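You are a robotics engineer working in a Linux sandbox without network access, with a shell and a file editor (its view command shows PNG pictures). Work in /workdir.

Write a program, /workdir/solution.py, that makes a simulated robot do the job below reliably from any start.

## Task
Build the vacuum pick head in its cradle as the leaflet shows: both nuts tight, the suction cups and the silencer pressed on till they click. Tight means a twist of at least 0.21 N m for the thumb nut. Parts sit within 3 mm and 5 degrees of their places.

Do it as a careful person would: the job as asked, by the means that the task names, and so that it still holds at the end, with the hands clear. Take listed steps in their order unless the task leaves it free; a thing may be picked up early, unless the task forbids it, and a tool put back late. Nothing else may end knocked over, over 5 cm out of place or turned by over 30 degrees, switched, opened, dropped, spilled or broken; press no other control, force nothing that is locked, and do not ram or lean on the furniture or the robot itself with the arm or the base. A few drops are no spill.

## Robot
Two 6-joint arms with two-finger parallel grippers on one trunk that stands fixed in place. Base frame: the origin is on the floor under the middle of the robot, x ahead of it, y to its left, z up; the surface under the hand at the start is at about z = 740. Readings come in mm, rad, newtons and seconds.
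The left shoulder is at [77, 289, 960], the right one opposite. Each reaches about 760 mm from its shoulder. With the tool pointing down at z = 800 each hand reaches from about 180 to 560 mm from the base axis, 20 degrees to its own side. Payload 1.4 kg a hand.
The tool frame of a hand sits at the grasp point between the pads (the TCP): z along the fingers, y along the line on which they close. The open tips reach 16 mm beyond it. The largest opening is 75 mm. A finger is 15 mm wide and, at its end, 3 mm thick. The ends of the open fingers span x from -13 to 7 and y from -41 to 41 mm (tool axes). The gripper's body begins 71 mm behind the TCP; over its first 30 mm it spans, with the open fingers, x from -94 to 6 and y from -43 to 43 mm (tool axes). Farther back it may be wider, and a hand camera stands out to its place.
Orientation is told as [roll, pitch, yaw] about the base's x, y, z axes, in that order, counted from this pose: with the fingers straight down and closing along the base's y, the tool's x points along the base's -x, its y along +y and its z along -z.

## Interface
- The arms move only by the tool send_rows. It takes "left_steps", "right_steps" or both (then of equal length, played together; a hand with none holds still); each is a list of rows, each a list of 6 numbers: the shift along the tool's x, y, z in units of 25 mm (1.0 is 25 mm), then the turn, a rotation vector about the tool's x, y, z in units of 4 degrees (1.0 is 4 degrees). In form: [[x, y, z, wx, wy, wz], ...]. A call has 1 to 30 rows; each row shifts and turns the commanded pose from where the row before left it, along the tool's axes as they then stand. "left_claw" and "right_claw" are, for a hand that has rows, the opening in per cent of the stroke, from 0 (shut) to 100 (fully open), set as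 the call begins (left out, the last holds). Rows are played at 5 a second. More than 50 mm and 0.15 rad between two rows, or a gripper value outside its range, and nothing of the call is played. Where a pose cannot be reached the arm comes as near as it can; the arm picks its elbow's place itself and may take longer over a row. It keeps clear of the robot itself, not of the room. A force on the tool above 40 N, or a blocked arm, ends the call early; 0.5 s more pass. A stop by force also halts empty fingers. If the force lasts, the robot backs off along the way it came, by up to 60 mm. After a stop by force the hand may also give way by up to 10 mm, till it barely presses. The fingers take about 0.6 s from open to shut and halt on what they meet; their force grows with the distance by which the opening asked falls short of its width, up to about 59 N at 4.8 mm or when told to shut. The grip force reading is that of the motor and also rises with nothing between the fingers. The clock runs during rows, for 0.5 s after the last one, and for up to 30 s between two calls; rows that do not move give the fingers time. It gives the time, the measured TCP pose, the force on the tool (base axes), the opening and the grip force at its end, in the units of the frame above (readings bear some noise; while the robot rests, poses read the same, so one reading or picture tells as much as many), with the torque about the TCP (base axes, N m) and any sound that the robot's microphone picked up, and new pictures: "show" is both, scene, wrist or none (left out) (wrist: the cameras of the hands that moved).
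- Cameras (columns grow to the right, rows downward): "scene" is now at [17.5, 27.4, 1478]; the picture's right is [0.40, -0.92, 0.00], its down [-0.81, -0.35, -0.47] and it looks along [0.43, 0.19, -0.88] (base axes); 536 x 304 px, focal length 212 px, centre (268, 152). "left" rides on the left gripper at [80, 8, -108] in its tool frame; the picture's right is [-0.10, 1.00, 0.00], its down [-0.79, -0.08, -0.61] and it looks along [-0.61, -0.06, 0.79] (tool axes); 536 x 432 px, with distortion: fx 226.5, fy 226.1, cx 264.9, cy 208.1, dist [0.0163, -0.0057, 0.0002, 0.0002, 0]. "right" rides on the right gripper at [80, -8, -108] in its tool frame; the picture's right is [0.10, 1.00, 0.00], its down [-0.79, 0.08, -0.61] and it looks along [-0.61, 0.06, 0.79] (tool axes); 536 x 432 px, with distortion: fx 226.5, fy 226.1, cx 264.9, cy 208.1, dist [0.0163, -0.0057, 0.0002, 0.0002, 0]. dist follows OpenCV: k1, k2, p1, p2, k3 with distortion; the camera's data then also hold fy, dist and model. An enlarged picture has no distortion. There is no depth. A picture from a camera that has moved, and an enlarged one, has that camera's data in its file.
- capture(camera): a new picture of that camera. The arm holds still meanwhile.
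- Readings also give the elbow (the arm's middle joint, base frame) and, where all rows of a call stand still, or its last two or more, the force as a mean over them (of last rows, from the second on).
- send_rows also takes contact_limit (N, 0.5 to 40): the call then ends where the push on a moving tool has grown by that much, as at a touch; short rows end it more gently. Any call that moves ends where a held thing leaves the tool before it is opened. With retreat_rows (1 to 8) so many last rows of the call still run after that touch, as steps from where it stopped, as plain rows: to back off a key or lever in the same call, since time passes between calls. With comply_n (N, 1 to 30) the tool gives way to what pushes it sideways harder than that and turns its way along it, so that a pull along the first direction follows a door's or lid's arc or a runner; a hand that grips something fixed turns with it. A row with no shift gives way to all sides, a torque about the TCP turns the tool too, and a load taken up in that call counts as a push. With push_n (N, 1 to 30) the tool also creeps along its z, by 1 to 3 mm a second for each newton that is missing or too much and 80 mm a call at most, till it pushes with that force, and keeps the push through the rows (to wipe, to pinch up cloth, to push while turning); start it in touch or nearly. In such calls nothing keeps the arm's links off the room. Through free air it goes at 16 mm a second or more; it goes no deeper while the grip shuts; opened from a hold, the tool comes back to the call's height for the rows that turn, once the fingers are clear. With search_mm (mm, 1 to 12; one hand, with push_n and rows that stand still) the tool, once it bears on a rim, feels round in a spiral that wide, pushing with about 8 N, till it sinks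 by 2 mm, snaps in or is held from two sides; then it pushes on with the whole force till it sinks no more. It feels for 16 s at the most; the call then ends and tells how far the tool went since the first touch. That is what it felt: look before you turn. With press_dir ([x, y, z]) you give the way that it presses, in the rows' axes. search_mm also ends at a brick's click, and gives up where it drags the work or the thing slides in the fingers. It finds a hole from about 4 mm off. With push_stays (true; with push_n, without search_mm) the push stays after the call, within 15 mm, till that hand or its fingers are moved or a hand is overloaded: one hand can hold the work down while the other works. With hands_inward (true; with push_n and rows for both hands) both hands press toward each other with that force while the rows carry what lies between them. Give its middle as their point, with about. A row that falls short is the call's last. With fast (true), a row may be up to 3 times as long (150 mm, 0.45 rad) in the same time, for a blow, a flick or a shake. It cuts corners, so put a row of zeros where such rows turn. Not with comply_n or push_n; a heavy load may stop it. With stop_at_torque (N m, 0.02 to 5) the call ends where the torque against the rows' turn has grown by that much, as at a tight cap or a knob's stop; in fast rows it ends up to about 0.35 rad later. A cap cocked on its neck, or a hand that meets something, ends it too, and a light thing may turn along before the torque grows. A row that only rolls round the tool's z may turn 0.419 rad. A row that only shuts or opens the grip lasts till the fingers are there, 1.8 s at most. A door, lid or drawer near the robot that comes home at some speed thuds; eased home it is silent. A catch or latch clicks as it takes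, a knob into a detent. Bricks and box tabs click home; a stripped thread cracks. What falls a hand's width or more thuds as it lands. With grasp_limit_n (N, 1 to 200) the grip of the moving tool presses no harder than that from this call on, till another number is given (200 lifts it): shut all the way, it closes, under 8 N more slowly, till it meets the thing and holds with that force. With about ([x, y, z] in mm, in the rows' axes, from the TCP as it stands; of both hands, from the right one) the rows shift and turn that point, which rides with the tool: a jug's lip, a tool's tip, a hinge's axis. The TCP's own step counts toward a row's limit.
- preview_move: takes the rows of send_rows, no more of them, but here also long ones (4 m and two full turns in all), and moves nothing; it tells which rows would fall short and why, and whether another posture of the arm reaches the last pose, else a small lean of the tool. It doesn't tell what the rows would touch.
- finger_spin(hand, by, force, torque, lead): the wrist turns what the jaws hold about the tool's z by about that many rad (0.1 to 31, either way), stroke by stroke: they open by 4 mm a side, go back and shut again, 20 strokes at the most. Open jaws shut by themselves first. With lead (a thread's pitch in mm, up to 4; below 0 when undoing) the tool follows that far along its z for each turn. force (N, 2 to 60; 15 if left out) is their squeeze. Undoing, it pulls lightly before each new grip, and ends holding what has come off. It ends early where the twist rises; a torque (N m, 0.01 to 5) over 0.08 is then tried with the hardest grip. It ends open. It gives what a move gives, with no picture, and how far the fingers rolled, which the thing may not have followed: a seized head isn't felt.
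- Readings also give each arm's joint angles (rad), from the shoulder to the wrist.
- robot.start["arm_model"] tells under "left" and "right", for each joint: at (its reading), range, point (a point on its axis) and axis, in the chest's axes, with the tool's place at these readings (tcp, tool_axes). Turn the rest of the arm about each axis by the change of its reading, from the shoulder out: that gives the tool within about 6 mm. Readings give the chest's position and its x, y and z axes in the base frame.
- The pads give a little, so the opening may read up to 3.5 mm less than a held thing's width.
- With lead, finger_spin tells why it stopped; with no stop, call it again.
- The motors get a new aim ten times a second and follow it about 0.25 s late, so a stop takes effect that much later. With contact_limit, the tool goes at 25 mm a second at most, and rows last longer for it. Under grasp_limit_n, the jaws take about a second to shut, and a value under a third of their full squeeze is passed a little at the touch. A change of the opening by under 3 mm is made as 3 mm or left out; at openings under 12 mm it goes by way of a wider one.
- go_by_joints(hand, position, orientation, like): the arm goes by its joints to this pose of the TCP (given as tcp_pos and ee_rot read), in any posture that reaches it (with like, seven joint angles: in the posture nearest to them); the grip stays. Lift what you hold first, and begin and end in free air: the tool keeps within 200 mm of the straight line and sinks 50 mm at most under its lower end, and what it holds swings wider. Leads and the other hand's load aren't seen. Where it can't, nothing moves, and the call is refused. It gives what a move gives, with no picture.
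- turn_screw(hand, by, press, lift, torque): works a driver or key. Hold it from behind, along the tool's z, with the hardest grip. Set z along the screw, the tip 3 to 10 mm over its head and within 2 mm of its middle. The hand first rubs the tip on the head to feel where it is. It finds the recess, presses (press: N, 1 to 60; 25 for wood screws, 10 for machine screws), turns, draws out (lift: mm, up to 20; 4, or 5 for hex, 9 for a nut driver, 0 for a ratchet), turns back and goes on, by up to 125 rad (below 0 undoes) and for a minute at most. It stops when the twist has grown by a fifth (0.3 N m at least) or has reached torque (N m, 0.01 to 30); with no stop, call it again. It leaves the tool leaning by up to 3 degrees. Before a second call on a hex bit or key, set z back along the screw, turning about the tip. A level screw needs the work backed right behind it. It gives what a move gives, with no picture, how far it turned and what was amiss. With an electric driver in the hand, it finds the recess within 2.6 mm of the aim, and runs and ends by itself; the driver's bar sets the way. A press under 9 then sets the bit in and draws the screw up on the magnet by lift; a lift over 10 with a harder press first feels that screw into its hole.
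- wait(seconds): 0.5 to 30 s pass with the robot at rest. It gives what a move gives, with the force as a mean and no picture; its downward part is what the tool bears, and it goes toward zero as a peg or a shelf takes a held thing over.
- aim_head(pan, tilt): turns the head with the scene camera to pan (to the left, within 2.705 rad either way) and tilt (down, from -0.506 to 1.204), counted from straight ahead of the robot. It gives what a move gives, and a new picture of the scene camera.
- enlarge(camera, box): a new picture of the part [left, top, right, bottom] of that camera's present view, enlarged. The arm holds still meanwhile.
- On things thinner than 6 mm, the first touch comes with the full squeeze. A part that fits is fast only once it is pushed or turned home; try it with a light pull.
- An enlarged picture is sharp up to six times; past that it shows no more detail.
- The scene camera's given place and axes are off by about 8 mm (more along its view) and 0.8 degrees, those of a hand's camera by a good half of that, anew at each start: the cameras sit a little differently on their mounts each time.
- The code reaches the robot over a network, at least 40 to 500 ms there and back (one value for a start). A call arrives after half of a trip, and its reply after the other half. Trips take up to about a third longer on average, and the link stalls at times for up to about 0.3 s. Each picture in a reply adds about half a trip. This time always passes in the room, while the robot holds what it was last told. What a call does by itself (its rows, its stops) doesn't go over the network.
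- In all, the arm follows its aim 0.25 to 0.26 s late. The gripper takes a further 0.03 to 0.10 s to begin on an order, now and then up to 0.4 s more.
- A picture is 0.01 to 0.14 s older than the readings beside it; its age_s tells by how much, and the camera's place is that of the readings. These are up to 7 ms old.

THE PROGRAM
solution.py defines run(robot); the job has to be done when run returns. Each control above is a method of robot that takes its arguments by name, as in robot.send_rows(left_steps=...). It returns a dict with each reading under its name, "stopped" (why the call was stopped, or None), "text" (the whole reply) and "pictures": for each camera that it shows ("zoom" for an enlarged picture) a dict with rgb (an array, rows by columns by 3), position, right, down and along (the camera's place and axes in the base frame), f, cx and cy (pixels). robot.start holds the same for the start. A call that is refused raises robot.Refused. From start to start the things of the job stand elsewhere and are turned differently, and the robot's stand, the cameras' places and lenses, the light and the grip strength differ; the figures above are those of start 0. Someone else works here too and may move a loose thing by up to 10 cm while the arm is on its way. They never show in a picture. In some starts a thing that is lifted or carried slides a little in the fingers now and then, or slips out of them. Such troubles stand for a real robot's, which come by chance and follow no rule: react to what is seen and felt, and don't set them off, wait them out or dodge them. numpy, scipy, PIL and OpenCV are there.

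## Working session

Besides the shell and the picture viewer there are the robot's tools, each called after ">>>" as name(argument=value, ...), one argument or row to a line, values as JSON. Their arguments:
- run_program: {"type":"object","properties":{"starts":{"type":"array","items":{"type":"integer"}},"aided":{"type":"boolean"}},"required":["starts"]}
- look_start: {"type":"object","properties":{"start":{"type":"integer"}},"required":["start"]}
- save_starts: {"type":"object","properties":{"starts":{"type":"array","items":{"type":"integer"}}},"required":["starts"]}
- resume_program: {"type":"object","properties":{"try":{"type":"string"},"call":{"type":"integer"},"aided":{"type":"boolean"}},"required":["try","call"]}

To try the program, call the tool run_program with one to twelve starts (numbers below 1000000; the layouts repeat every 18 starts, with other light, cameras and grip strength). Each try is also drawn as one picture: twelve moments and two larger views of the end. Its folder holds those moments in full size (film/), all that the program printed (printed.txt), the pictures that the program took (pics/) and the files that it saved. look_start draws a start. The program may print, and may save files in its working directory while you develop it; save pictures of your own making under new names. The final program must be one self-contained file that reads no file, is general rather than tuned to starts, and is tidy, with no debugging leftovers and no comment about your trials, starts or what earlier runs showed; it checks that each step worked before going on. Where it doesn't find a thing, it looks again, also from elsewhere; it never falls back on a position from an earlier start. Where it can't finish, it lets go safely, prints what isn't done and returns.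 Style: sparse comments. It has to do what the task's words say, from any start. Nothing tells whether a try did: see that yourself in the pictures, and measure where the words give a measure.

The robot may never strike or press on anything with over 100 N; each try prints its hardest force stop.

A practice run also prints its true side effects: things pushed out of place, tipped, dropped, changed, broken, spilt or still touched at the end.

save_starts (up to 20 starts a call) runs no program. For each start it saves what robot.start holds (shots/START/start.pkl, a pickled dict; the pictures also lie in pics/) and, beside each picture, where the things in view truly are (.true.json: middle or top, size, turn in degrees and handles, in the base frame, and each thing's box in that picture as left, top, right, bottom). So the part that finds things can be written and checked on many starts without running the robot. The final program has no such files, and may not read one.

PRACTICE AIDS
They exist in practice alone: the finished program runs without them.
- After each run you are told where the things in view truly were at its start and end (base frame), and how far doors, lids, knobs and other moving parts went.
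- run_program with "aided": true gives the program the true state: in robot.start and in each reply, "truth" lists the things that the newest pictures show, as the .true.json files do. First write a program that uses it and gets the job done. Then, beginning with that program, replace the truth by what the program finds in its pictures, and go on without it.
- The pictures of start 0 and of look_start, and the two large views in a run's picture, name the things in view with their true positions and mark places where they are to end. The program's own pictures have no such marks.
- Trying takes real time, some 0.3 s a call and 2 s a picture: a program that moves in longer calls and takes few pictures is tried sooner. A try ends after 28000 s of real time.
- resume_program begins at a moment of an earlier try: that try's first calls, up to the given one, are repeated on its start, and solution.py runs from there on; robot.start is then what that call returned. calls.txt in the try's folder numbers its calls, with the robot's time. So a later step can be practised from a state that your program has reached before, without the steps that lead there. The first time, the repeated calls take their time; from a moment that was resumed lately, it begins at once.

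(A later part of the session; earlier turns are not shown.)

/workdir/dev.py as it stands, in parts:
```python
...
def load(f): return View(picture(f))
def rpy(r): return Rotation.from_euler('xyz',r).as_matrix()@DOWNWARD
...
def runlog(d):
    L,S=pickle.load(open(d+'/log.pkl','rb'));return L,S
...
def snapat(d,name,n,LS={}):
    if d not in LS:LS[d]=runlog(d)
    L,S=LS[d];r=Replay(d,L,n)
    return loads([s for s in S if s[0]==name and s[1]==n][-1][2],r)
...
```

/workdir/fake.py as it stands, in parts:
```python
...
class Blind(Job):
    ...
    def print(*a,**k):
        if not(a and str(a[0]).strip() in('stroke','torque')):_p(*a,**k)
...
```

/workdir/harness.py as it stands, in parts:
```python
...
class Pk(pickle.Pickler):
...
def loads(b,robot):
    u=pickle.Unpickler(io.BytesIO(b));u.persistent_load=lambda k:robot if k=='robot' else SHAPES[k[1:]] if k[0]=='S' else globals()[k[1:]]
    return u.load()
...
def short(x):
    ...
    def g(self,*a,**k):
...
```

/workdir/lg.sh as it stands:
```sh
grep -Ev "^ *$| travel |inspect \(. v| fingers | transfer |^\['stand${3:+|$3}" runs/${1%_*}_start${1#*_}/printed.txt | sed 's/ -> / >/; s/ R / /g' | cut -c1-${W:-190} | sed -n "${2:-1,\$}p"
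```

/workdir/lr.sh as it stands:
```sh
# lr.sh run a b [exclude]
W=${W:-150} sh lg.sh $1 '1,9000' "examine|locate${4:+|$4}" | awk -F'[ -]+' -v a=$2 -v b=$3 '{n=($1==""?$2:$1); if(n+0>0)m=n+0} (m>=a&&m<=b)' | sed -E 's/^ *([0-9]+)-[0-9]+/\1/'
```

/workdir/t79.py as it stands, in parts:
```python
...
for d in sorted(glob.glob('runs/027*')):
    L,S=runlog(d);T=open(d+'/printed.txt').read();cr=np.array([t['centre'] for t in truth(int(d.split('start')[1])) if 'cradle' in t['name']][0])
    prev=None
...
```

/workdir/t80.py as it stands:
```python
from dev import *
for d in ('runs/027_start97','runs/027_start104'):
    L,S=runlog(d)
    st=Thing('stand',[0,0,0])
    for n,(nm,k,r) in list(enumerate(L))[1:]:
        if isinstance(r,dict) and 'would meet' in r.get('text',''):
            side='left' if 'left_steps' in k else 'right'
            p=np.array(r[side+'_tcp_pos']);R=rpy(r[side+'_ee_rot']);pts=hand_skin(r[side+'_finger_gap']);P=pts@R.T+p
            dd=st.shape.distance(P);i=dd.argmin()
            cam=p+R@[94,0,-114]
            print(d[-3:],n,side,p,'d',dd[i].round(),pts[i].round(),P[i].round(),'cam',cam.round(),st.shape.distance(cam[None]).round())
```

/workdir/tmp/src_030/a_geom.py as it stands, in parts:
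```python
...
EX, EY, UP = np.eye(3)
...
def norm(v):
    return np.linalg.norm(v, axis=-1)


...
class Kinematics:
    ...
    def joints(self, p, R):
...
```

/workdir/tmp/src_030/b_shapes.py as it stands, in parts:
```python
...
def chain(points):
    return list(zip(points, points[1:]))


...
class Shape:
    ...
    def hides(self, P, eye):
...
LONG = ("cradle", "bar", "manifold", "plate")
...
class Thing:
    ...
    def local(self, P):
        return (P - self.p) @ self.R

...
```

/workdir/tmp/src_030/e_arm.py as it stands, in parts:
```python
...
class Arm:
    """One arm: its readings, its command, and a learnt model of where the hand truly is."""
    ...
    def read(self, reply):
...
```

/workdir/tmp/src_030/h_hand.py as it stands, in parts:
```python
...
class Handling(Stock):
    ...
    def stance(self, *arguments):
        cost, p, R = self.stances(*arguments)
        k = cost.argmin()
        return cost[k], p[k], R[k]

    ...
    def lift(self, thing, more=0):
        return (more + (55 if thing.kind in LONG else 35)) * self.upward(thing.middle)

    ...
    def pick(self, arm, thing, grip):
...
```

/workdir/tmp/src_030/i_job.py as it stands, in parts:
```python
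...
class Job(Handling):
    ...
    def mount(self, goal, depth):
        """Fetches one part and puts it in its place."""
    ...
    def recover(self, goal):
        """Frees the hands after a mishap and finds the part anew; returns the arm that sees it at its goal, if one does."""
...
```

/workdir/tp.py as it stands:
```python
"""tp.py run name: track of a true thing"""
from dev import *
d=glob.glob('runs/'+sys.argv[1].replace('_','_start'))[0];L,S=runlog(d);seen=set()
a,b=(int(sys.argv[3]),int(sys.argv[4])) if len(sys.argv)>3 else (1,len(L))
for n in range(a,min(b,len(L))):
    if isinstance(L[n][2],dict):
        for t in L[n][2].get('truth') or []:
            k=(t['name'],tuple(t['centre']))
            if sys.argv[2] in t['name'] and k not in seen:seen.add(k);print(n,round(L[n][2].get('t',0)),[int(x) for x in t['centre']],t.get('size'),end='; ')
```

```bash
cd /workdir && cat calls.py shows.sh; python calls.py 030_110 319 340 left | cut -c1-220; python tp.py 030_110 stem 296 340 | cut -c1-200 | head -20
```

```text
from dev import *
d=glob.glob('runs/'+sys.argv[1].replace('_','_start'))[0];L,S=runlog(d);s=sys.argv[4] if len(sys.argv)>4 else 'left'
for n in range(int(sys.argv[2]),min(len(L),int(sys.argv[3])+1)):
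    nm,k,r=L[n]
    if isinstance(r,dict) and s+'_tcp_pos' in r and nm not in('capture','enlarge'):print(n,r['t'],len(k.get(s+'_steps',[])),r[s+'_tcp_pos'],r[s+'_ee_rot'],r[s+'_force'],r[s+'_moment'][2],r[s+'_finger_gap'],r[s+'_grip_force'],r.get('heard') or '',(r['stopped'] or '')[:70])
i=0; for a in "$@"; do i=$((i+1)); python show.py $a | grep -v work; cp tmp/a.png tmp/b$i.png; done
python - $i <<'F'
import sys;from dev import *
ims=[]
for k in range(int(sys.argv[1])):
    im=np.array(Image.open(f'tmp/b{k+1}.png'))
    ims+=[im[y:y+432,x:x+536] for y in range(0,im.shape[0],432) for x in range(0,im.shape[1],536) if im[y+50:y+432,x+50:x+536].any()]
grid(ims,3)
F
320 493.1 19 [489.5, -44.1, 828.1] [0.08, 0.271, 1.487] [-1.4, 0.7, 0.8] -0.09 27.5 0.0  
323 495.4 4 [490.9, -41.5, 797.1] [0.147, 0.262, 1.517] [6.3, -4.6, 1.0] -0.11 27.5 0.1  
324 496.5 2 [505.5, -48.6, 820.8] [0.068, 0.3, 1.498] [-2.3, 0.8, 1.1] -0.05 27.5 0.1  
325 497.6 2 [493.7, -42.7, 797.1] [0.143, 0.265, 1.516] [8.0, -3.8, -1.6] -0.05 27.5 0.2  
326 498.6 2 [508.5, -51.1, 828.2] [0.049, 0.311, 1.491] [1.1, -1.2, -0.1] -0.07 27.5 0.2  
327 499.7 2 [492.6, -41.5, 799.1] [0.145, 0.265, 1.519] [-0.1, 0.5, -0.9] -0.08 27.5 0.0  
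328 500.7 2 [499.0, -45.2, 807.4] [0.112, 0.281, 1.512] [6.0, -3.1, -0.8] -0.12 27.5 0.0  
329 502.3 5 [499.3, -45.8, 776.3] [0.103, 0.285, 1.508] [-10.4, 5.5, 1.5] -0.08 27.5 0.2  
330 503.3 2 [503.1, -47.5, 782.5] [0.091, 0.293, 1.505] [0.4, -0.6, 1.1] -0.07 27.5 0.1  
331 504.3 2 [498.8, -45.7, 780.0] [0.101, 0.288, 1.507] [-6.3, 3.5, 0.3] -0.14 27.5 0.0  
332 505.4 2 [498.8, -45.6, 777.1] [0.101, 0.286, 1.508] [-2.8, 1.5, 0.1] -0.17 27.5 0.1  
333 506.8 3 [498.5, -45.7, 777.0] [0.101, 0.286, 1.506] [-2.5, 1.8, 0.3] -0.11 0.0 45.2  
334 508.0 2 [499.3, -45.8, 779.3] [0.098, 0.291, 1.507] [-8.7, 4.1, 0.8] -0.13 0.0 45.7  
335 509.0 2 [498.9, -45.9, 777.6] [0.098, 0.291, 1.507] [-3.6, 2.6, -0.7] -0.1 27.9 0.1  
336 510.8 6 [500.3, -46.8, 819.5] [0.096, 0.293, 1.505] [9.8, -4.2, -0.5] -0.11 27.9 0.0  
337 515.7 19 [490.6, 407.3, 1191.0] [-0.073, -1.218, 0.32] [-2.2, -1.4, -5.5] 0.0 27.9 0.1  stopped in row 19 (left hand): the arm was blocked; the commanded pose
338 516.6 0 [486.0, 406.8, 1184.9] [-0.023, -1.197, 0.269] [-0.3, 0.2, -3.9] -0.02 27.9 0.0  
339 517.4 1 [486.3, 407.2, 1188.0] [-0.023, -1.204, 0.27] [-0.6, -0.2, -4.7] 0.0 27.9 0.1  
340 518.2 0 [486.3, 407.2, 1188.1] [-0.023, -1.204, 0.27] [-0.7, -1.1, -5.0] 0.01 27.9 0.1  
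296 434 [419, 212, 821] [14.0, 14.0, 49.0]; 296 434 [419, 175, 821] [14.0, 14.0, 49.0]; 296 434 [482, -50, 770] [14.0, 14.0, 49.0]; 296 434 [419, 289, 821] [14.0, 14.0, 49.0]; 329 502 [508, -62, 758] 
```

```bash
cd /workdir && export OMP_NUM_THREADS=1 && cat > t83.py <<'EOF'
from dev import *
d='runs/030_start110';L,S=runlog(d)
j,a,k=snapat(d,'pick',320);arm=a[0]
f=Arm.take
def take(s,r):
    q0=s.q;x=f(s,r);print(s.robot.n-1,'cmd',(s.kin.joints(*s.command)*1000).round(),'q',(s.q*1000).round(),'read',(np.array(r['left_joint angles'])*1000).round(),'sag',(s.sag*1000).round());return x
Arm.take=take
try:j.pick(*a)
except Failed as e:print(e)
print(arm.kin.low,arm.kin.high)
j,a,k=snapat(d,'recover',334)
try:j.recover(*a)
except Failed as e:print(e)
print(L[337][2]['text'])
print(np.array(L[337][1]['left_steps']).round(2)[-5:])
EOF
python t83.py
```

```text
320 cmd [ 518. 1201.  663. 1253. 1282. 2018.] q [ 522. 1179.  676. 1245. 1292. 2004.] read [ 522. 1176.    0.  679. 1243. 1292. 2004.] sag [  2.   8. -17.   9.   6.   3.]
323 cmd [ 505. 1344.  450. 1340. 1265. 2024.] q [ 511. 1330.  499. 1332. 1272. 2006.] read [ 511. 1328.    0.  501. 1332. 1272. 2005.] sag [ -3.  10. -11.   5.  -5.   9.]
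324 cmd [ 506. 1323.  443. 1323. 1267. 2022.] q [ 509. 1290.  494. 1292. 1270. 2007.] read [ 510. 1290.    0.  492. 1293. 1271. 2005.] sag [ -3.   8. -40.   4.  -5.  13.]
325 cmd [ 507. 1333.  452. 1331. 1268. 2024.] q [ 510. 1363.  431. 1361. 1271. 2005.] read [ 510. 1358.    0.  443. 1354. 1271. 2007.] sag [ -3.   8. -40.   4.  -5.  13.]
326 cmd [ 506. 1320.  444. 1328. 1268. 2025.] q [ 510. 1283.  481. 1290. 1268. 2006.] read [ 510. 1279.    0.  489. 1286. 1269. 2007.] sag [ -3.   8. -40.   4.  -5.  13.]
327 cmd [ 505. 1336.  459. 1339. 1270. 2027.] q [ 509. 1338.  474. 1345. 1270. 2006.] read [ 510. 1340.    0.  469. 1347. 1271. 2005.] sag [ -3.   8. -40.   4.  -5.  13.]
328 cmd [ 505. 1327.  449. 1331. 1271. 2029.] q [ 509. 1328.  465. 1328. 1270. 2008.] read [ 510. 1332.    0.  457. 1332. 1269. 2007.] sag [ -3.   8. -40.   4.  -5.  13.]
329 cmd [ 506. 1359.  527. 1216. 1271. 2028.] q [ 510. 1328.  590. 1195. 1270. 2008.] read [ 510. 1330.    0.  585. 1197. 1269. 2007.] sag [ -3.   8. -40.   4.  -5.  13.]
330 cmd [ 506. 1341.  550. 1211. 1268. 2025.] q [ 509. 1335.  554. 1210. 1267. 2007.] read [ 508. 1332.    0.  559. 1206. 1267. 2007.] sag [ -3.  15. -40.  13.  -2.  15.]
331 cmd [ 506. 1345.  555. 1216. 1270. 2026.] q [ 510. 1312.  608. 1189. 1268. 2007.] read [ 510. 1312.    0.  607. 1190. 1267. 2007.] sag [ -3.  15. -40.  13.  -2.  15.]
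332 cmd [ 505. 1349.  554. 1214. 1272. 2029.] q [ 510. 1316.  612. 1182. 1270. 2008.] read [ 510. 1318.    0.  609. 1185. 1269. 2007.] sag [ -3.  15. -40.  13.  -2.  15.]
333 cmd [ 505. 1349.  554. 1214. 1272. 2029.] q [ 510. 1316.  612. 1183. 1270. 2007.] read [ 510. 1316.    0.  613. 1183. 1269. 2007.] sag [ -3.  15. -40.  13.  -2.  15.]
the stem was missed
[-2.583 -1.536  0.035 -1.536  0.035 -2.059] [3.019 2.059 3.054 1.536 3.107 2.059]
334 cmd [ 507. 1331.  572. 1196. 1267. 2022.] q [ 509. 1309.  619. 1178. 1266. 2007.] read [ 510. 1311.    0.  614. 1180. 1265. 2007.] sag [ -3.  15. -40.  13.  -2.  15.]
335 cmd [ 506. 1324.  579. 1191. 1264. 2023.] q [ 510. 1308.  628. 1170. 1266. 2008.] read [ 510. 1306.    0.  630. 1168. 1265. 2007.] sag [ -3.  15. -40.  13.  -2.  15.]
336 cmd [ 507. 1290.  452. 1343. 1266. 2024.] q [ 509. 1300.  477. 1326. 1265. 2006.] read [ 510. 1300.    0.  475. 1326. 1265. 2005.] sag [ -3.  15. -40.  13.  -2.  15.]
337 cmd [-249.  -82. 1519.  485. 1564.   25.] q [-249.  -82. 1519.  485. 1564.   25.] read [-250.  -82.    0. 1520.  485. 1564.   24.] sag [ -3.   5. -34.  13.  -2.  15.]
the left arm was stopped: stopped in row 19 (left hand): the arm was blocked; the commanded pose is now the measured one
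t: 515.7
left_tcp_pos: [490.6, 407.3, 1191.0]
left_ee_rot: [-0.073, -1.218, 0.32]
left_force: [-2.2, -1.4, -5.5]
left_moment: [0.0, -0.08, 0.0]
left_finger_gap: 27.9
left_grip_force: 0.1
left_joint angles: [-0.25, -0.082, 0.0, 1.52, 0.485, 1.564, 0.024]
left_elbow: [58.1, 299.7, 1222.9]
right_tcp_pos: [495.6, -279.2, 1204.0]
right_ee_rot: [0.014, -1.239, 0.037]
right_force: [-0.6, 1.2, 0.1]
right_moment: [-0.04, -0.01, 0.0]
right_finger_gap: 39.1
right_grip_force: 0.2
right_joint angles: [0.045, -0.106, 0.0, 1.504, 0.503, 1.564, 0.003]
right_elbow: [52.2, -300.0, 1223.1]
left joints allow a turn about the tool's z of: [2.094, -1.92]
chest position: [0.0, -0.1, 960.0]
chest axes: [[1.0, 0.0, 0.0], [0.0, 1.0, 0.0], [0.0, 0.0, 1.0]]
head pan, tilt: [0.0, 1.101]
stops so far: 1
stopped in row 19 (left hand): the arm was blocked; the commanded pose is now the measured one
[[-0.84  0.81 -0.91 -0.34 -1.26  1.42]
 [-0.75  0.89 -0.89 -0.51 -1.2   1.42]
 [-0.62  0.91 -0.82 -0.62 -1.06  1.36]
 [-0.34  0.61 -0.5  -0.45 -0.63  0.86]
 [-0.13  0.26 -0.2  -0.2  -0.25  0.36]]
```

```bash
cd /workdir && export OMP_NUM_THREADS=1 && cat > t84.py <<'EOF'
from dev import *
rows=[]
lo=np.array([-2.583,-1.536,0.035,-1.536,0.035,-2.059]);hi=np.array([3.019,2.059,3.054,1.536,3.107,2.059])
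for d in sorted(glob.glob('runs/02[57]_start*')+glob.glob('runs/030_start*')):
    try:L,S=runlog(d)
    except Exception:continue
    prev={}
    for n,l in list(enumerate(L))[1:]:
        nm,k,r=l
        if nm!='send_rows' or not isinstance(r,dict):continue
        for s in('left','right'):
            if s+'_steps' in k:
                st=np.array(k[s+'_steps']);q=np.delete(r[s+'_joint angles'],2);p=np.array(r[s+'_tcp_pos'])
                if s in prev and len(st)==2 and s+'_claw' not in k and prev[s][1]==n-1 and prev[s][2]==2 and r[s+'_moment'][2]<.15:
                    e=norm(p-prev[s][0]-rpy(r[s+'_ee_rot'])@st[:,:3].sum(0)*25)
                    m=np.minimum(q-lo,hi-q);rows.append((e,q[2]-.24,m.min(),m.argmin(),int(d.split('start')[1]),n))
                prev[s]=p,n,len(st)
A=np.array(rows);print(len(A))
for a,b in chain([0,.25,.3,.35,.4,.45,.5,.6,.8,1.2,3]):
    i=(A[:,1]>a)&(A[:,1]<=b)&(A[:,2]>.08)
    if i.any():print('bend',a,b,i.sum(),np.percentile(A[i,0],[50,90,100]))
for a,b in chain([-1,0,.02,.04,.06,.08,.12,.2]):
    i=(A[:,2]>a)&(A[:,2]<=b)&(A[:,1]>.5)
    if i.any():print('lim',a,b,i.sum(),np.percentile(A[i,0],[50,90,100]),np.bincount(A[i,3].astype(int)))
print(A[np.argsort(-A[:,0])[:16]])
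print(pickle.load(open('shots/0/start.pkl','rb'))['arm_model']['left']['range'])
EOF
python t84.py
```

```text
2144
bend 0.35 0.4 2 [5.172 6.731 7.12 ]
bend 0.4 0.45 1 [2.298 2.298 2.298]
bend 0.45 0.5 11 [2.89  4.105 4.719]
bend 0.5 0.6 28 [2.116 3.81  4.791]
bend 0.6 0.8 242 [1.659 3.338 6.355]
bend 0.8 1.2 784 [ 1.395  2.71  23.053]
bend 1.2 3 1056 [ 1.166  2.777 28.671]
lim 0.02 0.04 4 [1.797 2.466 2.526] [0 0 0 0 0 4]
lim 0.04 0.06 6 [2.243 3.045 3.176] [0 0 0 2 0 4]
lim 0.06 0.08 4 [2.954 4.869 4.909] [0 0 0 0 0 4]
lim 0.08 0.12 14 [1.81  3.293 3.464] [ 0  0  0  4  0 10]
lim 0.12 0.2 39 [1.534 2.574 3.871] [ 0  0  0  0  0 39]
[[ 28.671   1.926   0.885   3.    140.    597.   ]
 [ 25.875   0.249   0.052   5.    110.    326.   ]
 [ 25.791   1.926   0.885   3.    140.    596.   ]
 [ 23.053   1.008   0.518   3.    103.    865.   ]
 [ 22.815   1.926   0.885   3.    140.    595.   ]
 [ 20.615   1.01    0.52    3.    103.    880.   ]
 [ 19.744   1.926   0.885   3.    140.    594.   ]
 [ 19.632   0.229   0.054   5.    110.    327.   ]
 [ 18.058   0.203   0.052   5.    110.    325.   ]
 [ 18.056   2.256   0.558   2.     97.    861.   ]
 [ 17.467   2.443   0.371   2.    122.    505.   ]
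 [ 16.72    1.926   0.885   3.    140.    593.   ]
 [ 15.724   1.467   0.391   3.    115.    894.   ]
 [ 15.683   2.443   0.371   2.    122.    504.   ]
 [ 15.427   1.479   0.403   3.    115.    916.   ]
 [ 14.196   1.217   0.555   3.     80.    970.   ]]
[[-2.58309, 3.01942], [-1.53589, 2.05949], [0.0, 0.0], [0.03491, 3.05433], [-1.53589, 1.53589], [0.03491, 3.10669], [-2.05949, 2.05949]]
```

```bash
cd /workdir && export OMP_NUM_THREADS=1 && sh lr.sh 030_140 362 430 "stroke\|reach\|check" | cut -c1-150 | head -50; sh lr.sh 030_140 535 605 "stroke\|check" | cut -c1-150 | head -50; python calls.py 030_140 588 600 left | cut -c1-150;  python calls.py 030_140 588 600 right | cut -c1-150 | head -3; python calls.py 030_122 498 508 right | cut -c1-150
```

```text
366 check  >-1.73  
366 seated  >True  
369 look (L nut[176.5,-120.8,745.6]) >False 0.95 
367 pick (L nut[176.5,-120.8,745.6] g-10) >!the nut is not where it was  
367 fetch  >!the nut is not where it was  
the nut is not where it was
372 stayed (L nut[176.5,-120.8,745.6] nut[225.8,177.3,816.0]) >False  
382 scan  >()  5s
372 search (nut [176.5,-120.8,745.6]) >  9s
370 recover (nut[225.8,177.3,816.0]) >  9s
392 look (L nut[177.6,-118.9,746.0]) >False 0.94 
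389 pick (L nut[177.6,-118.9,746.0] g-10) >!the nut is not where it was  
389 fetch  >!the nut is not where it was  
the nut is not where it was
395 stayed (L nut[177.6,-118.9,746.0] nut[225.8,177.3,816.0]) >False  
405 scan  >()  5s
395 search (nut [177.6,-118.9,746.0]) >  10s
393 recover (nut[225.8,177.3,816.0]) >  10s
412 next_move (nut[177.7,-118.7,746.0] nut[225.8,177.3,816.0]) >(inf   )  
412 next_move (nut[177.9,-259.8,745.7] nut[225.8,177.3,816.0]) >(5.63 g-20 nut[326.0,-132.0,746.0])  4s
414 look (R nut[178.3,-258.6,747.1]) >True 0.91 
415 reach  > [-0.5,-0.2,0.1] 
416 reach  > [-0.0,-0.4,-0.2] 
419 inspect  > 0.93 grip [-3.3,0.2,20.3] [20.0,-0.1] 
412 pick (R nut[199.7,-257.9,781.3] g-20) >  
422 inspect  > 0.94 grip [-3.3,0.3,20.2] [20.0,-0.1] 
423 reach  > [-1.0,-0.4,-0.0] 
428 look (R nut[326.7,-133.3,746.9]) >True 0.90 
420 put_down (R nut[326.0,-132.0,746.0]) >  
429 pick (L nut[324.5,-129.5,772.6] g0) >  
412 fetch  >L  11s
367 attempt (nut (-118.00 0 70) 18) > t=961.0 43s
541 look (L nut[177.7,-118.7,746.0]) >False 0.94 
545 stayed (L nut[177.7,-118.7,746.0] nut[421.9,46.1,816.0]) >False  
555 scan  >(nut[236.4,182.0,829.7]/81.2)  5s
545 search (nut [177.7,-118.7,746.0]) >  11s
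542 recover (nut[421.9,46.1,816.0]) >  11s
565 look (L nut[177.8,-118.6,746.1]) >False 0.96 
562 pick (L nut[177.8,-118.6,746.1] g-10) >!the nut is not where it was  
562 fetch  >!the nut is not where it was  
the nut is not where it was
568 stayed (L nut[177.8,-118.6,746.1] nut[421.9,46.1,816.0]) >False  
578 scan  >(nut[236.5,181.1,829.4]/79.5)  6s
568 search (nut [177.8,-118.6,746.1]) >  11s
566 recover (nut[421.9,46.1,816.0]) >  11s
585 next_move (nut[177.7,-118.8,746.3] nut[421.9,46.1,816.0]) >(14.80 g-20 nut[326.0,-132.0,746.0])  5s
587 look (R nut[178.0,-119.5,746.2]) >True 0.93 
588 reach  > [-0.0,-0.0,0.2] 
589 reach  > [2.3,-0.9,3.4] 
600 inspect  > 0.96 grip [-2.4,0.2,24.0] [19.4,-0.1] 
585 pick (R nut[194.9,-118.1,775.4]/1.0 g-20) >  2s
603 inspect  > 0.96 grip [-2.3,0.3,24.0] [19.1,-0.3] 
604 reach  > [0.1,-1.9,0.0] 
601 put_down (R nut[326.0,-132.0,746.0]) >  
585 fetch  >R  10s
588 1064.8 0 [485.3, 404.7, 1205.0] [-0.032, -1.232, 0.269] [1.6, -0.3, 0.7] -0.03 55.0 0.0  
589 1066.6 0 [485.3, 404.7, 1205.0] [-0.032, -1.232, 0.269] [0.8, 0.3, 0.2] -0.04 55.0 0.1  
590 1067.7 0 [485.3, 404.7, 1205.1] [-0.032, -1.232, 0.269] [0.8, -0.8, 2.2] -0.02 55.0 0.0  
591 1068.8 0 [485.3, 404.7, 1205.1] [-0.032, -1.232, 0.269] [1.4, -0.4, 0.9] -0.04 55.0 0.0  
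592 1069.8 0 [485.2, 404.8, 1205.1] [-0.032, -1.232, 0.269] [1.9, 0.3, 1.7] -0.02 55.0 0.0  
593 1070.9 0 [485.2, 404.8, 1205.1] [-0.032, -1.232, 0.269] [0.9, 0.8, 0.6] -0.04 55.0 0.1  
594 1072.0 0 [485.2, 404.8, 1205.1] [-0.032, -1.232, 0.269] [2.5, 0.4, 0.6] -0.02 55.0 0.1  
595 1073.1 0 [485.2, 404.8, 1205.1] [-0.032, -1.232, 0.269] [1.0, 0.5, 1.3] -0.04 55.0 0.0  
596 1074.3 0 [485.2, 404.8, 1205.1] [-0.032, -1.232, 0.269] [1.8, 0.2, 0.8] -0.04 55.0 0.1  
597 1075.4 0 [485.2, 404.8, 1205.1] [-0.032, -1.232, 0.269] [0.5, -0.8, 1.1] -0.06 55.0 0.0  
598 1077.1 0 [485.1, 404.9, 1205.1] [-0.029, -1.232, 0.267] [1.8, 0.3, 1.5] -0.03 55.0 0.0  
599 1079.2 0 [485.1, 404.9, 1205.2] [-0.029, -1.232, 0.267] [1.4, 0.0, 0.8] -0.01 55.0 0.0  
588 1064.8 6 [179.4, -97.1, 779.3] [0.028, 0.289, 0.234] [0.4, 0.1, 2.0] 0.04 43.9 0.1  
589 1066.6 4 [172.7, -97.6, 766.8] [0.023, 0.29, 0.227] [1.3, -0.7, 0.7] 0.02 43.9 0.0  
590 1067.7 2 [172.6, -97.6, 766.7] [0.023, 0.29, 0.227] [1.3, -0.5, 1.5] 0.05 43.9 0.0  
498 779.4 2 [182.3, -246.8, 764.6] [0.018, 0.114, -0.232] [0.4, -1.5, 1.7] 0.04 43.7 0.2  
499 780.3 2 [182.2, -246.8, 764.6] [0.018, 0.114, -0.232] [0.3, -1.0, 2.2] 0.03 43.7 0.1  
500 781.2 2 [182.2, -246.8, 764.6] [0.018, 0.114, -0.232] [0.5, -1.1, 2.1] 0.04 43.7 0.1  
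501 782.1 2 [182.1, -246.8, 764.6] [0.018, 0.114, -0.232] [0.5, -1.5, 2.4] 0.03 43.7 0.2  
502 783.0 2 [182.1, -246.8, 764.6] [0.018, 0.114, -0.232] [0.6, -0.9, 2.0] 0.04 43.7 0.1  
503 784.0 2 [182.0, -246.8, 764.6] [0.018, 0.114, -0.232] [0.4, -1.5, 2.4] 0.02 43.7 0.0  
504 784.9 2 [181.9, -246.8, 764.6] [0.018, 0.114, -0.232] [0.4, -0.8, 2.1] 0.07 43.7 0.1  
505 785.8 2 [181.9, -246.8, 764.6] [0.017, 0.113, -0.23] [0.4, -1.2, 1.6] 0.03 43.7 0.0  
506 787.3 3 [180.1, -247.3, 764.0] [0.016, 0.115, -0.23] [0.5, -3.0, 2.6] 0.06 28.1 52.3  
507 789.3 6 [197.9, -247.8, 796.8] [0.017, 0.112, -0.235] [0.8, 0.8, -2.3] -0.02 28.1 52.3  
```

```bash
cd /workdir && export OMP_NUM_THREADS=1 && cat > t85.py <<'EOF'
from dev import *
for d in sorted(glob.glob('runs/030_start*')):
    L,S=runlog(d);out=[]
    P_=open(d+'/printed.txt').read().split('\n')
    for nm,n,b in S:
        if nm!='pick':continue
        j,(arm,th,g),k=loads(b,None)
        if th.kind in LONG:continue
        c,p,R=j.stance(arm,th,g)
        eyes=np.repeat((p+j.lift(th,10)+R@arm.mount[0])[None],6,0);P=th.middle + np.kron([[1], [-1]], [20 * EX, 12 * EY, 0.4 * th.height * th.axis])
        sc=[t for t in j.things if t.kind=='stand' or t is not th and norm(t.p-th.p)<200]
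        h=np.any([t.shape.hides(t.local(P), t.local(eyes)) for t in sc], 0)
        res=[l for l in P_ if l.strip().startswith(f'{n}-') and ' pick ' in l][0].split('->')[1][:22]
        if h.any():print(d[-3:],n,short(th),short(arm),g.pitch,h.astype(int),round(c,1),res)
EOF
python t85.py; sh shows.sh "030_140 369" "030_140 732" "030_110 103" "030_110 304" "030_115 307" "030_141 281"
```

```text
115 305 stem[520.9,252.5,744.7]/47.2 L 75 [1 0 0 0 0 0] 5.1  !the stem is not wher
115 324 stem[517.0,251.1,741.5]/49.1 L 90 [1 0 0 0 0 0] 9.2    9s
122 350 nut[175.9,-103.4,745.9] L -10 [0 1 1 1 1 1] 10.5    
122 487 nut[179.4,-242.4,745.7] R -10 [0 1 1 1 1 1] 12.5    
123 260 stem[475.6,-74.1,742.5]/59.3 R 90 [1 0 0 0 0 0] 3.7    
123 563 nut[178.7,-266.2,746.2] R -20 [0 0 0 1 0 0] 3.5    
140 367 nut[176.5,-120.8,745.6] L -10 [1 1 1 1 1 1] 13.2  !the nut is not where
140 389 nut[177.6,-118.9,746.0] L -10 [1 1 1 1 1 1] 19.3  !the nut is not where
140 412 nut[177.9,-259.8,745.7] R -20 [0 0 0 1 0 0] 3.5    
140 534 nut[177.7,-118.7,746.0] L -10 [1 1 1 1 1 1] 12.7  !the nut is not where
140 562 nut[177.8,-118.6,746.1] L -10 [1 1 1 1 1 1] 18.7  !the nut is not where
140 585 nut[177.7,-118.8,746.3] R -20 [0 0 0 1 0 0] 12.7    2s
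141 642 nut[173.6,-261.5,745.9] R -20 [0 0 0 1 0 0] 3.5    
369 look (L nut[176.5,-120.8,745.6]) False
732 look (R silencer[240.6,-223.0,746.0]) False
103 look (L filter[303.6,69.5,746.0]) False
304 look (R stem[506.0,-60.6,747.2]) False
307 look (L stem[520.9,252.5,744.7]/47.2) False
281 look (R stem[325.8,-285.2,753.0]/90.0) False
```

View /workdir/tmp/a.png

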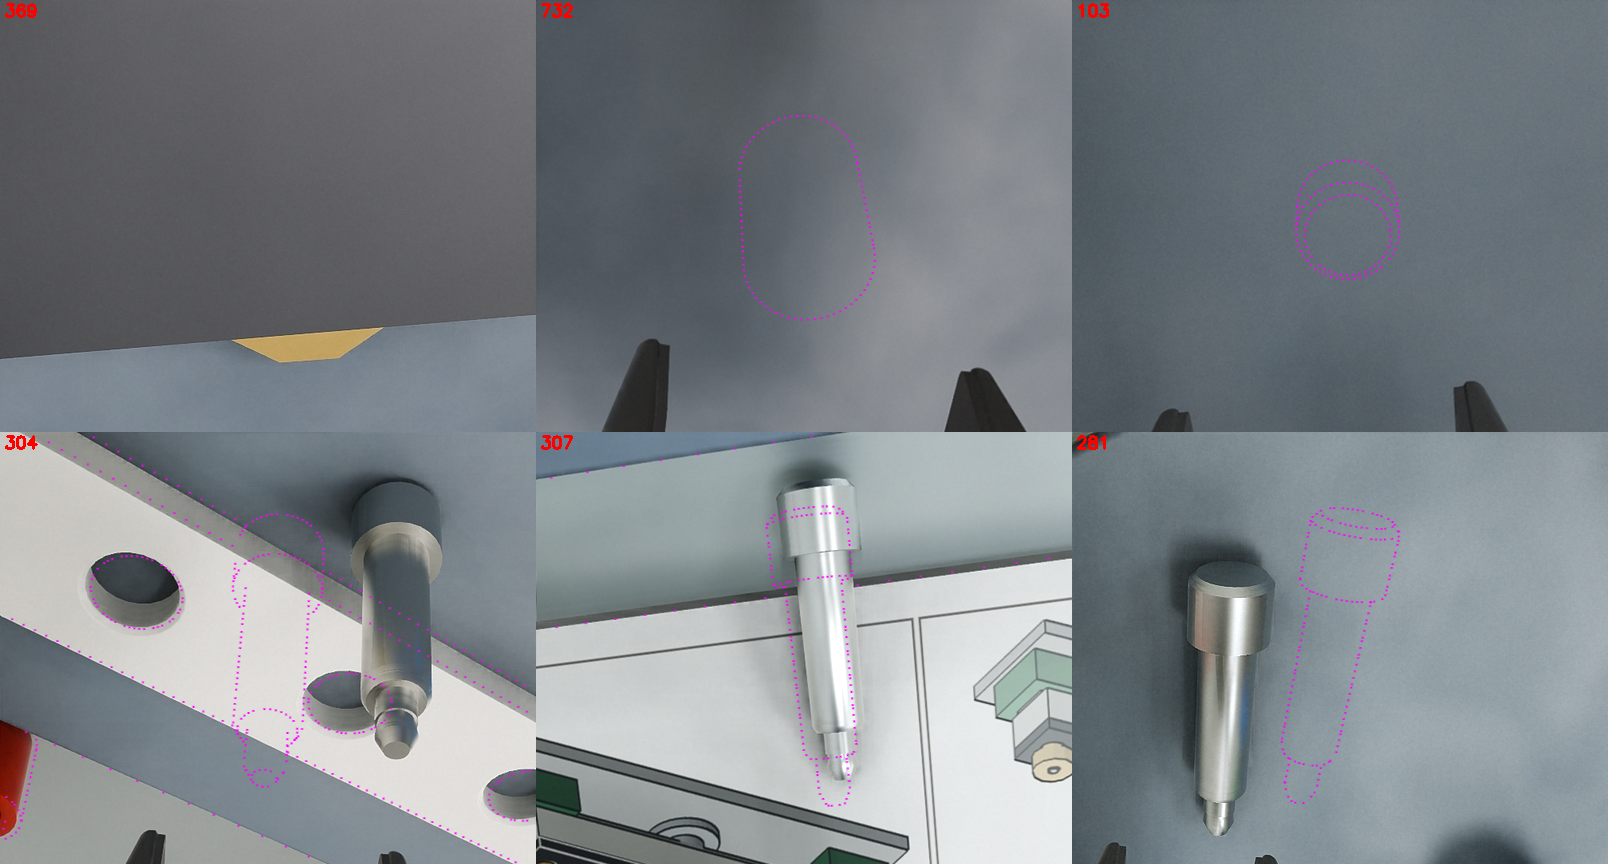

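```bash
cd /workdir && export OMP_NUM_THREADS=1 && sed -i "s/^for d in (.*/for d in sorted(glob.glob('runs\/030_start*')):/" t80.py && python t80.py | awk '{k=$1" "$3; if(c[k]++<7)print}'; grep -a "stroke\|torque" runs/030_start115/printed.txt | cut -c1-130 | head -60; sh lr.sh 030_115 865 965 "reach" | cut -c1-170 | head -70
```

```text
115 628 left [208.8 243.4 833.7] d 3.0 [-40.  41. -26.] [164. 279. 860.] cam [223. 152. 949.] [92.]
115 629 left [208.7 244.2 834. ] d 4.0 [-40.  41. -26.] [164. 279. 861.] cam [222. 152. 948.] [91.]
115 630 left [208.7 244.3 833.9] d -1.0 [-39.  42. -21.] [162. 278. 855.] cam [223. 152. 948.] [91.]
115 631 left [207.6 244.5 833.6] d -2.0 [-39.  42. -21.] [161. 278. 855.] cam [222. 152. 948.] [91.]
115 632 left [207.6 244.5 833.6] d -2.0 [-39.  42. -21.] [161. 278. 855.] cam [222. 152. 948.] [91.]
115 633 left [207.4 244.8 834.5] d -5.0 [-35.  45. -17.] [158. 273. 852.] cam [221. 152. 948.] [91.]
115 688 left [203.2 242.5 834.5] d 10.0 [ 116.   26. -118.] [ 85. 255. 953.] cam [110. 232. 949.] [43.]
122 498 right [ 182.3 -246.8  764.6] d 4.0 [  7. -55. -47.] [ 167. -301.  811.] cam [ 104. -230.  889.] [32.]
122 499 right [ 182.2 -246.8  764.6] d 4.0 [  7. -55. -47.] [ 167. -301.  811.] cam [ 103. -230.  889.] [32.]
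122 500 right [ 182.2 -246.8  764.6] d 4.0 [  7. -55. -47.] [ 167. -301.  811.] cam [ 103. -230.  889.] [32.]
122 501 right [ 182.1 -246.8  764.6] d 4.0 [  7. -55. -47.] [ 167. -301.  811.] cam [ 103. -230.  889.] [32.]
122 502 right [ 182.1 -246.8  764.6] d 4.0 [  7. -55. -47.] [ 167. -301.  811.] cam [ 103. -230.  889.] [32.]
122 503 right [ 182.  -246.8  764.6] d 4.0 [  7. -55. -47.] [ 167. -301.  811.] cam [ 103. -230.  889.] [32.]
122 504 right [ 181.9 -246.8  764.6] d 4.0 [  7. -55. -47.] [ 167. -301.  811.] cam [ 103. -230.  889.] [32.]
140 590 right [172.6 -97.6 766.7] d 1.0 [  7.  36. -21.] [164. -63. 789.] cam [ 117. -113.  903.] [46.]
140 591 right [172.6 -97.7 766.7] d 1.0 [  7.  36. -21.] [164. -63. 789.] cam [ 117. -113.  903.] [46.]
140 592 right [172.5 -97.7 766.7] d 1.0 [  7.  36. -21.] [164. -63. 789.] cam [ 117. -113.  903.] [46.]
140 593 right [172.4 -97.7 766.7] d 1.0 [  7.  36. -21.] [163. -63. 789.] cam [ 117. -113.  903.] [46.]
140 594 right [172.3 -97.8 766.6] d 1.0 [  7.  36. -21.] [163. -63. 789.] cam [ 117. -113.  903.] [46.]
140 595 right [172.3 -97.8 766.6] d 1.0 [  7.  36. -21.] [163. -63. 789.] cam [ 117. -113.  903.] [46.]
140 596 right [172.2 -97.8 766.6] d 1.0 [  7.  36. -21.] [163. -63. 789.] cam [ 117. -113.  903.] [46.]
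   stroke 0 8.15 0.09 27.5 6 [0.6,-0.2,-1.1] [-5.0,1.1,0.6] 1107.0 
   stroke 1 7.95 0.12 27.5 6 [0.6,0.3,-2.7] [-2.5,0.2,0.2] 1116.1 
   stroke 2 6.74 0.12 27.5 6 [0.1,0.4,-1.5] [-0.9,0.1,0.4] 1128.9 
   stroke 3 6.51 0.09 27.5 6 [0.4,0.5,-1.6] [-3.6,-0.8,1.0] 1137.1 
   stroke 4 6.24 0.12 27.5 6 [1.8,0.6,-1.7] [-2.1,1.0,-1.1] 1145.3 
   stroke 5 5.95 0.12 27.5 6 [1.5,0.8,-2.0] [-2.9,0.7,-0.2] 1157.5 
   stroke 6 5.63 0.09 27.5 6 [1.0,0.8,-1.8] [-1.7,0.1,-1.1] 1168.5 
   stroke 7 5.31 0.02 27.5 6 [0.5,0.9,-2.1] [-2.8,3.0,0.1] 1181.0 
   stroke 8 4.92 0.07 27.5 6 [0.2,1.5,-3.8] [-1.6,-0.9,-1.0] 1190.2 
   stroke 0 4.55 0.08 27.5 6 [1.0,-0.2,-1.7] [-1.9,2.7,1.7] 1227.8 
   stroke 1 4.42 0.01 27.5 6 [0.2,-0.3,-1.4] [-1.6,4.1,1.1] 1236.5 
   stroke 2 4.01 0.07 27.5 6 [0.8,-0.4,-3.0] [-2.3,0.9,-0.2] 1245.1 
   stroke 3 3.79 0.11 27.5 6 [0.0,-0.4,-3.1] [-0.9,2.1,-0.4] 1253.7 
   stroke 4 3.56 0.04 27.5 6 [0.7,-0.2,-1.2] [0.7,1.9,3.1] 1261.9 
   stroke 5 3.18 0.07 27.5 6 [-0.1,-0.0,-1.7] [-3.1,1.4,-0.2] 1271.7 
   stroke 6 2.98 0.1 27.5 6 [0.9,-0.1,-3.7] [-3.9,1.1,-0.7] 1280.4 
   stroke 7 2.69 0.14 27.5 6 [0.0,0.1,-2.8] [-2.4,-0.5,1.4] 1289.9 
   stroke 0 2.43 0.08 27.5 6 [1.0,-0.4,-1.6] [-3.2,2.5,-0.1] 1322.5 
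   stroke 1 2.10 0.1 27.5 6 [0.5,-0.6,-0.5] [0.0,2.0,2.3] 1331.2 
   stroke 2 1.84 0.04 27.5 6 [0.2,-0.5,0.1] [-2.0,4.6,2.3] 1340.4 
   stroke 3 1.58 0.05 27.5 6 [-0.4,-0.1,-0.5] [-1.1,2.3,2.1] 1349.4 
   stroke 4 1.18 0.09 27.5 6 [0.9,-0.5,-1.9] [-1.0,1.6,1.0] 1358.5 
   stroke 5 1.02 0.12 27.5 6 [-0.5,-0.5,-0.4] [1.1,1.8,3.5] 1367.6 
   stroke 6 0.65 0.11 27.5 6 [0.3,-0.3,-1.4] [-4.7,2.6,1.5] 1376.8 
   stroke 7 0.46 -0.13 27.5 2 [-0.1,-2.5,-0.3] [1.8,-0.6,0.2] 1388.1 stopped in row 3 (left hand): the torque grew by the amount a
   torque 0.06 0.015 0.29 28.9 [0.8,-3.7,-0.1] 
   torque 0.104 0.048 0.39 28.9 [-0.9,-2.6,0.5] 
   torque 0.132 0.079 0.41 28.9 [0.5,-3.6,0.7] 
   torque 0.156 0.104 0.41 28.9 [-0.8,-3.3,1.4] 
   torque 0.18 0.123 0.39 28.9 [-1.2,0.0,1.0] 
   torque 0.208 0.146 0.38 28.9 [-1.8,-0.5,-0.2] 
   torque 0.237 0.169 0.52 28.9 [-1.7,0.1,0.7] 
   stroke 0 7.81 0.08 27.5 12 [0.4,-0.2,0.4] [1.9,-1.2,0.5] 1476.2 
   stroke 1 7.20 0.08 29.4 12 [0.5,1.2,-1.4] [4.5,-2.6,-1.1] 1487.3 
   stroke 2 6.46 0.06 28.9 12 [0.6,1.5,0.2] [5.8,-1.8,-1.0] 1498.6 
   stroke 3 5.72 0.08 27.8 12 [0.8,1.2,0.1] [6.5,-3.1,0.1] 1509.4 
   stroke 4 5.04 0.13 29.7 12 [0.8,1.8,0.3] [3.1,-0.8,-0.3] 1521.0 
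   stroke 5 4.31 0.05 28.9 12 [0.6,1.4,0.1] [2.6,-1.1,-0.6] 1531.8 
   stroke 6 3.62 0.1 27.8 12 [0.3,1.4,0.2] [1.9,-0.5,-0.4] 1542.7 
   stroke 7 2.85 0.1 29.4 12 [0.5,0.7,0.9] [5.0,-1.9,0.6] 1554.5 
   stroke 8 2.21 0.06 28.1 12 [0.2,1.0,-0.8] [5.0,-0.8,0.1] 1570.0 
   stroke 9 1.33 0.07 28.9 12 [0.7,1.7,0.2] [5.8,-1.7,-0.1] 1582.4 
   stroke 10 0.60 -0.17 27.5 6 [4.5,-1.9,0.0] [-1.6,1.0,0.1] 1593.6 stopped in row 7 (left hand): the torque grew by the amount as
   torque 0.06 0.01 0.2 28.9 [-2.2,-0.2,-0.9] 
   torque 0.117 0.066 0.32 28.9 [-3.9,-0.8,-0.6] 
   torque 0.153 0.095 0.32 28.9 [-3.5,-1.3,-1.5] 
   torque 0.19 0.133 0.36 28.9 [-4.2,-0.2,-1.0] 
   torque 0.22 0.155 0.5 28.9 [-6.5,-0.4,-0.1] 
874 look (L silencer[407.6,-128.7,746.5]) >True 1.00 
883 inspect  > 0.94 grip [-4.3,-0.1,19.2] [19.7,0.1] 
867 pick (L silencer[405.5,-127.3,773.7]/0.8 g-20) >  
867 fetch  >L  
886 sight  >0.96 off [0.4,-5.2,30.7] tilt [-0.3,0.3] grip [-4.2,-0.1,19.1] [19.6,0.1] 
884 bring  >  
888 sight  >0.91 off [0.6,-0.8,13.6] tilt [-0.1,0.4] grip [-4.1,-0.1,18.9] [19.8,0.2] 
889 work  >2.81 off [0.9,-0.4,2.8] F [2.6,-2.0,0.8]  
890 sight  >0.88 off [-1.1,1.0,2.4] tilt [-0.1,0.5] grip [-4.0,-0.1,18.8] [19.8,0.2] 
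887 enter  >  
891 work  >0.80 off [0.5,-0.3,0.8] F [-5.7,2.9,7.6]  
892 work  >-0.80 off [0.9,-0.4,-0.8] F [0.6,0.5,15.2]  
893 work  >-1.56 off [0.8,-0.5,-1.6] F [-0.9,0.4,22.6]  
894 work  >-2.46 off [1.3,-0.1,-2.5] F [-4.1,1.3,28.3]  
899 sight  >0.92 off [0.9,0.9,12.3] tilt [0.5,-0.4] grip [-4.0,-0.1,18.8] [19.8,0.2] 
900 work  >9.49 off [0.8,1.4,9.5] F [3.1,-0.9,4.1]  
901 sight  >0.99 off [1.4,1.6,10.0] tilt [-0.3,-0.4] grip [-4.0,-0.1,18.8] [19.9,0.2] 
906 sight  >0.92 off [0.3,0.7,12.6] tilt [0.3,-0.3] grip [-4.0,-0.1,18.8] [19.8,0.3] 
910 sight  >0.97 off [-1.4,-0.6,12.2] tilt [0.5,-0.2] grip [-4.0,-0.1,18.8] [19.8,0.2] 
911 work  >2.49 off [-0.0,0.7,2.5] F [2.3,-0.1,0.6]  
912 sight  >0.96 off [0.4,0.5,2.4] tilt [-0.1,-0.2] grip [-4.0,-0.1,18.8] [19.8,0.2] 
897 enter  >  
913 work  >0.61 off [1.9,0.1,0.6] F [3.4,-1.4,6.8]  
914 work  >-1.27 off [2.2,-0.2,-1.3] F [-3.5,0.0,18.1]  
915 work  >-1.76 off [2.7,-0.3,-1.8] F [-3.0,0.6,22.6]  
916 work  >-2.56 off [3.0,-0.1,-2.6] F [-0.9,-0.1,28.7]  
887 press  >!the silencer did not click  
the silencer did not click
923 inspect  > 0.91 grip [-4.1,-0.1,18.8] [19.9,0.2] 
931 look (L silencer[337.7,467.1,746.2]) >True 1.00 
921 put_down (L silencer[338.0,468.0,746.0]) >  
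921 put_back (L) >  
919 recover (silencer[317.9,247.2,825.0]) >  3s
944 look (L silencer[337.6,466.7,745.4]) >True 1.00 
949 inspect  > 1.00 grip [-0.3,-0.1,23.7] [-0.3,0.1] 
942 pick (L silencer[336.5,465.3,778.0] g0) >  
942 fetch  >L  
952 sight  >0.93 off [0.4,1.8,34.3] tilt [-0.6,-0.2] grip [-0.0,-0.1,23.5] [-0.6,0.3] 
950 bring  >  
956 sight  >0.92 off [-0.2,0.1,12.8] tilt [-0.1,0.1] grip [-0.0,-0.1,23.4] [-0.5,0.3] 
957 work  >1.58 off [-1.4,-0.4,1.6] F [1.6,-0.6,-1.2]  
958 sight  >0.90 off [-1.0,-0.2,1.5] tilt [0.1,0.1] grip [0.0,-0.1,23.3] [-0.3,0.2] 
953 enter  >  
959 work  >-0.39 off [-0.6,-0.9,-0.4] F [0.2,1.2,6.5]  
960 work  >-2.60 off [-1.1,-1.1,-2.6] F [1.9,0.3,17.8] heard: snap 
953 press  >  
964 check  >-0.03  
964 seated  >True  
867 attempt (silencer (0 0 79) 8.50) > t=1758.1 10s
965 pick (L cup[222.2,86.2,779.2]/1.0 g0) >  
965 fetch  >L  
965 attempt (cup (-76.00 0 91) 8.50) > t=1789.8 3s
```

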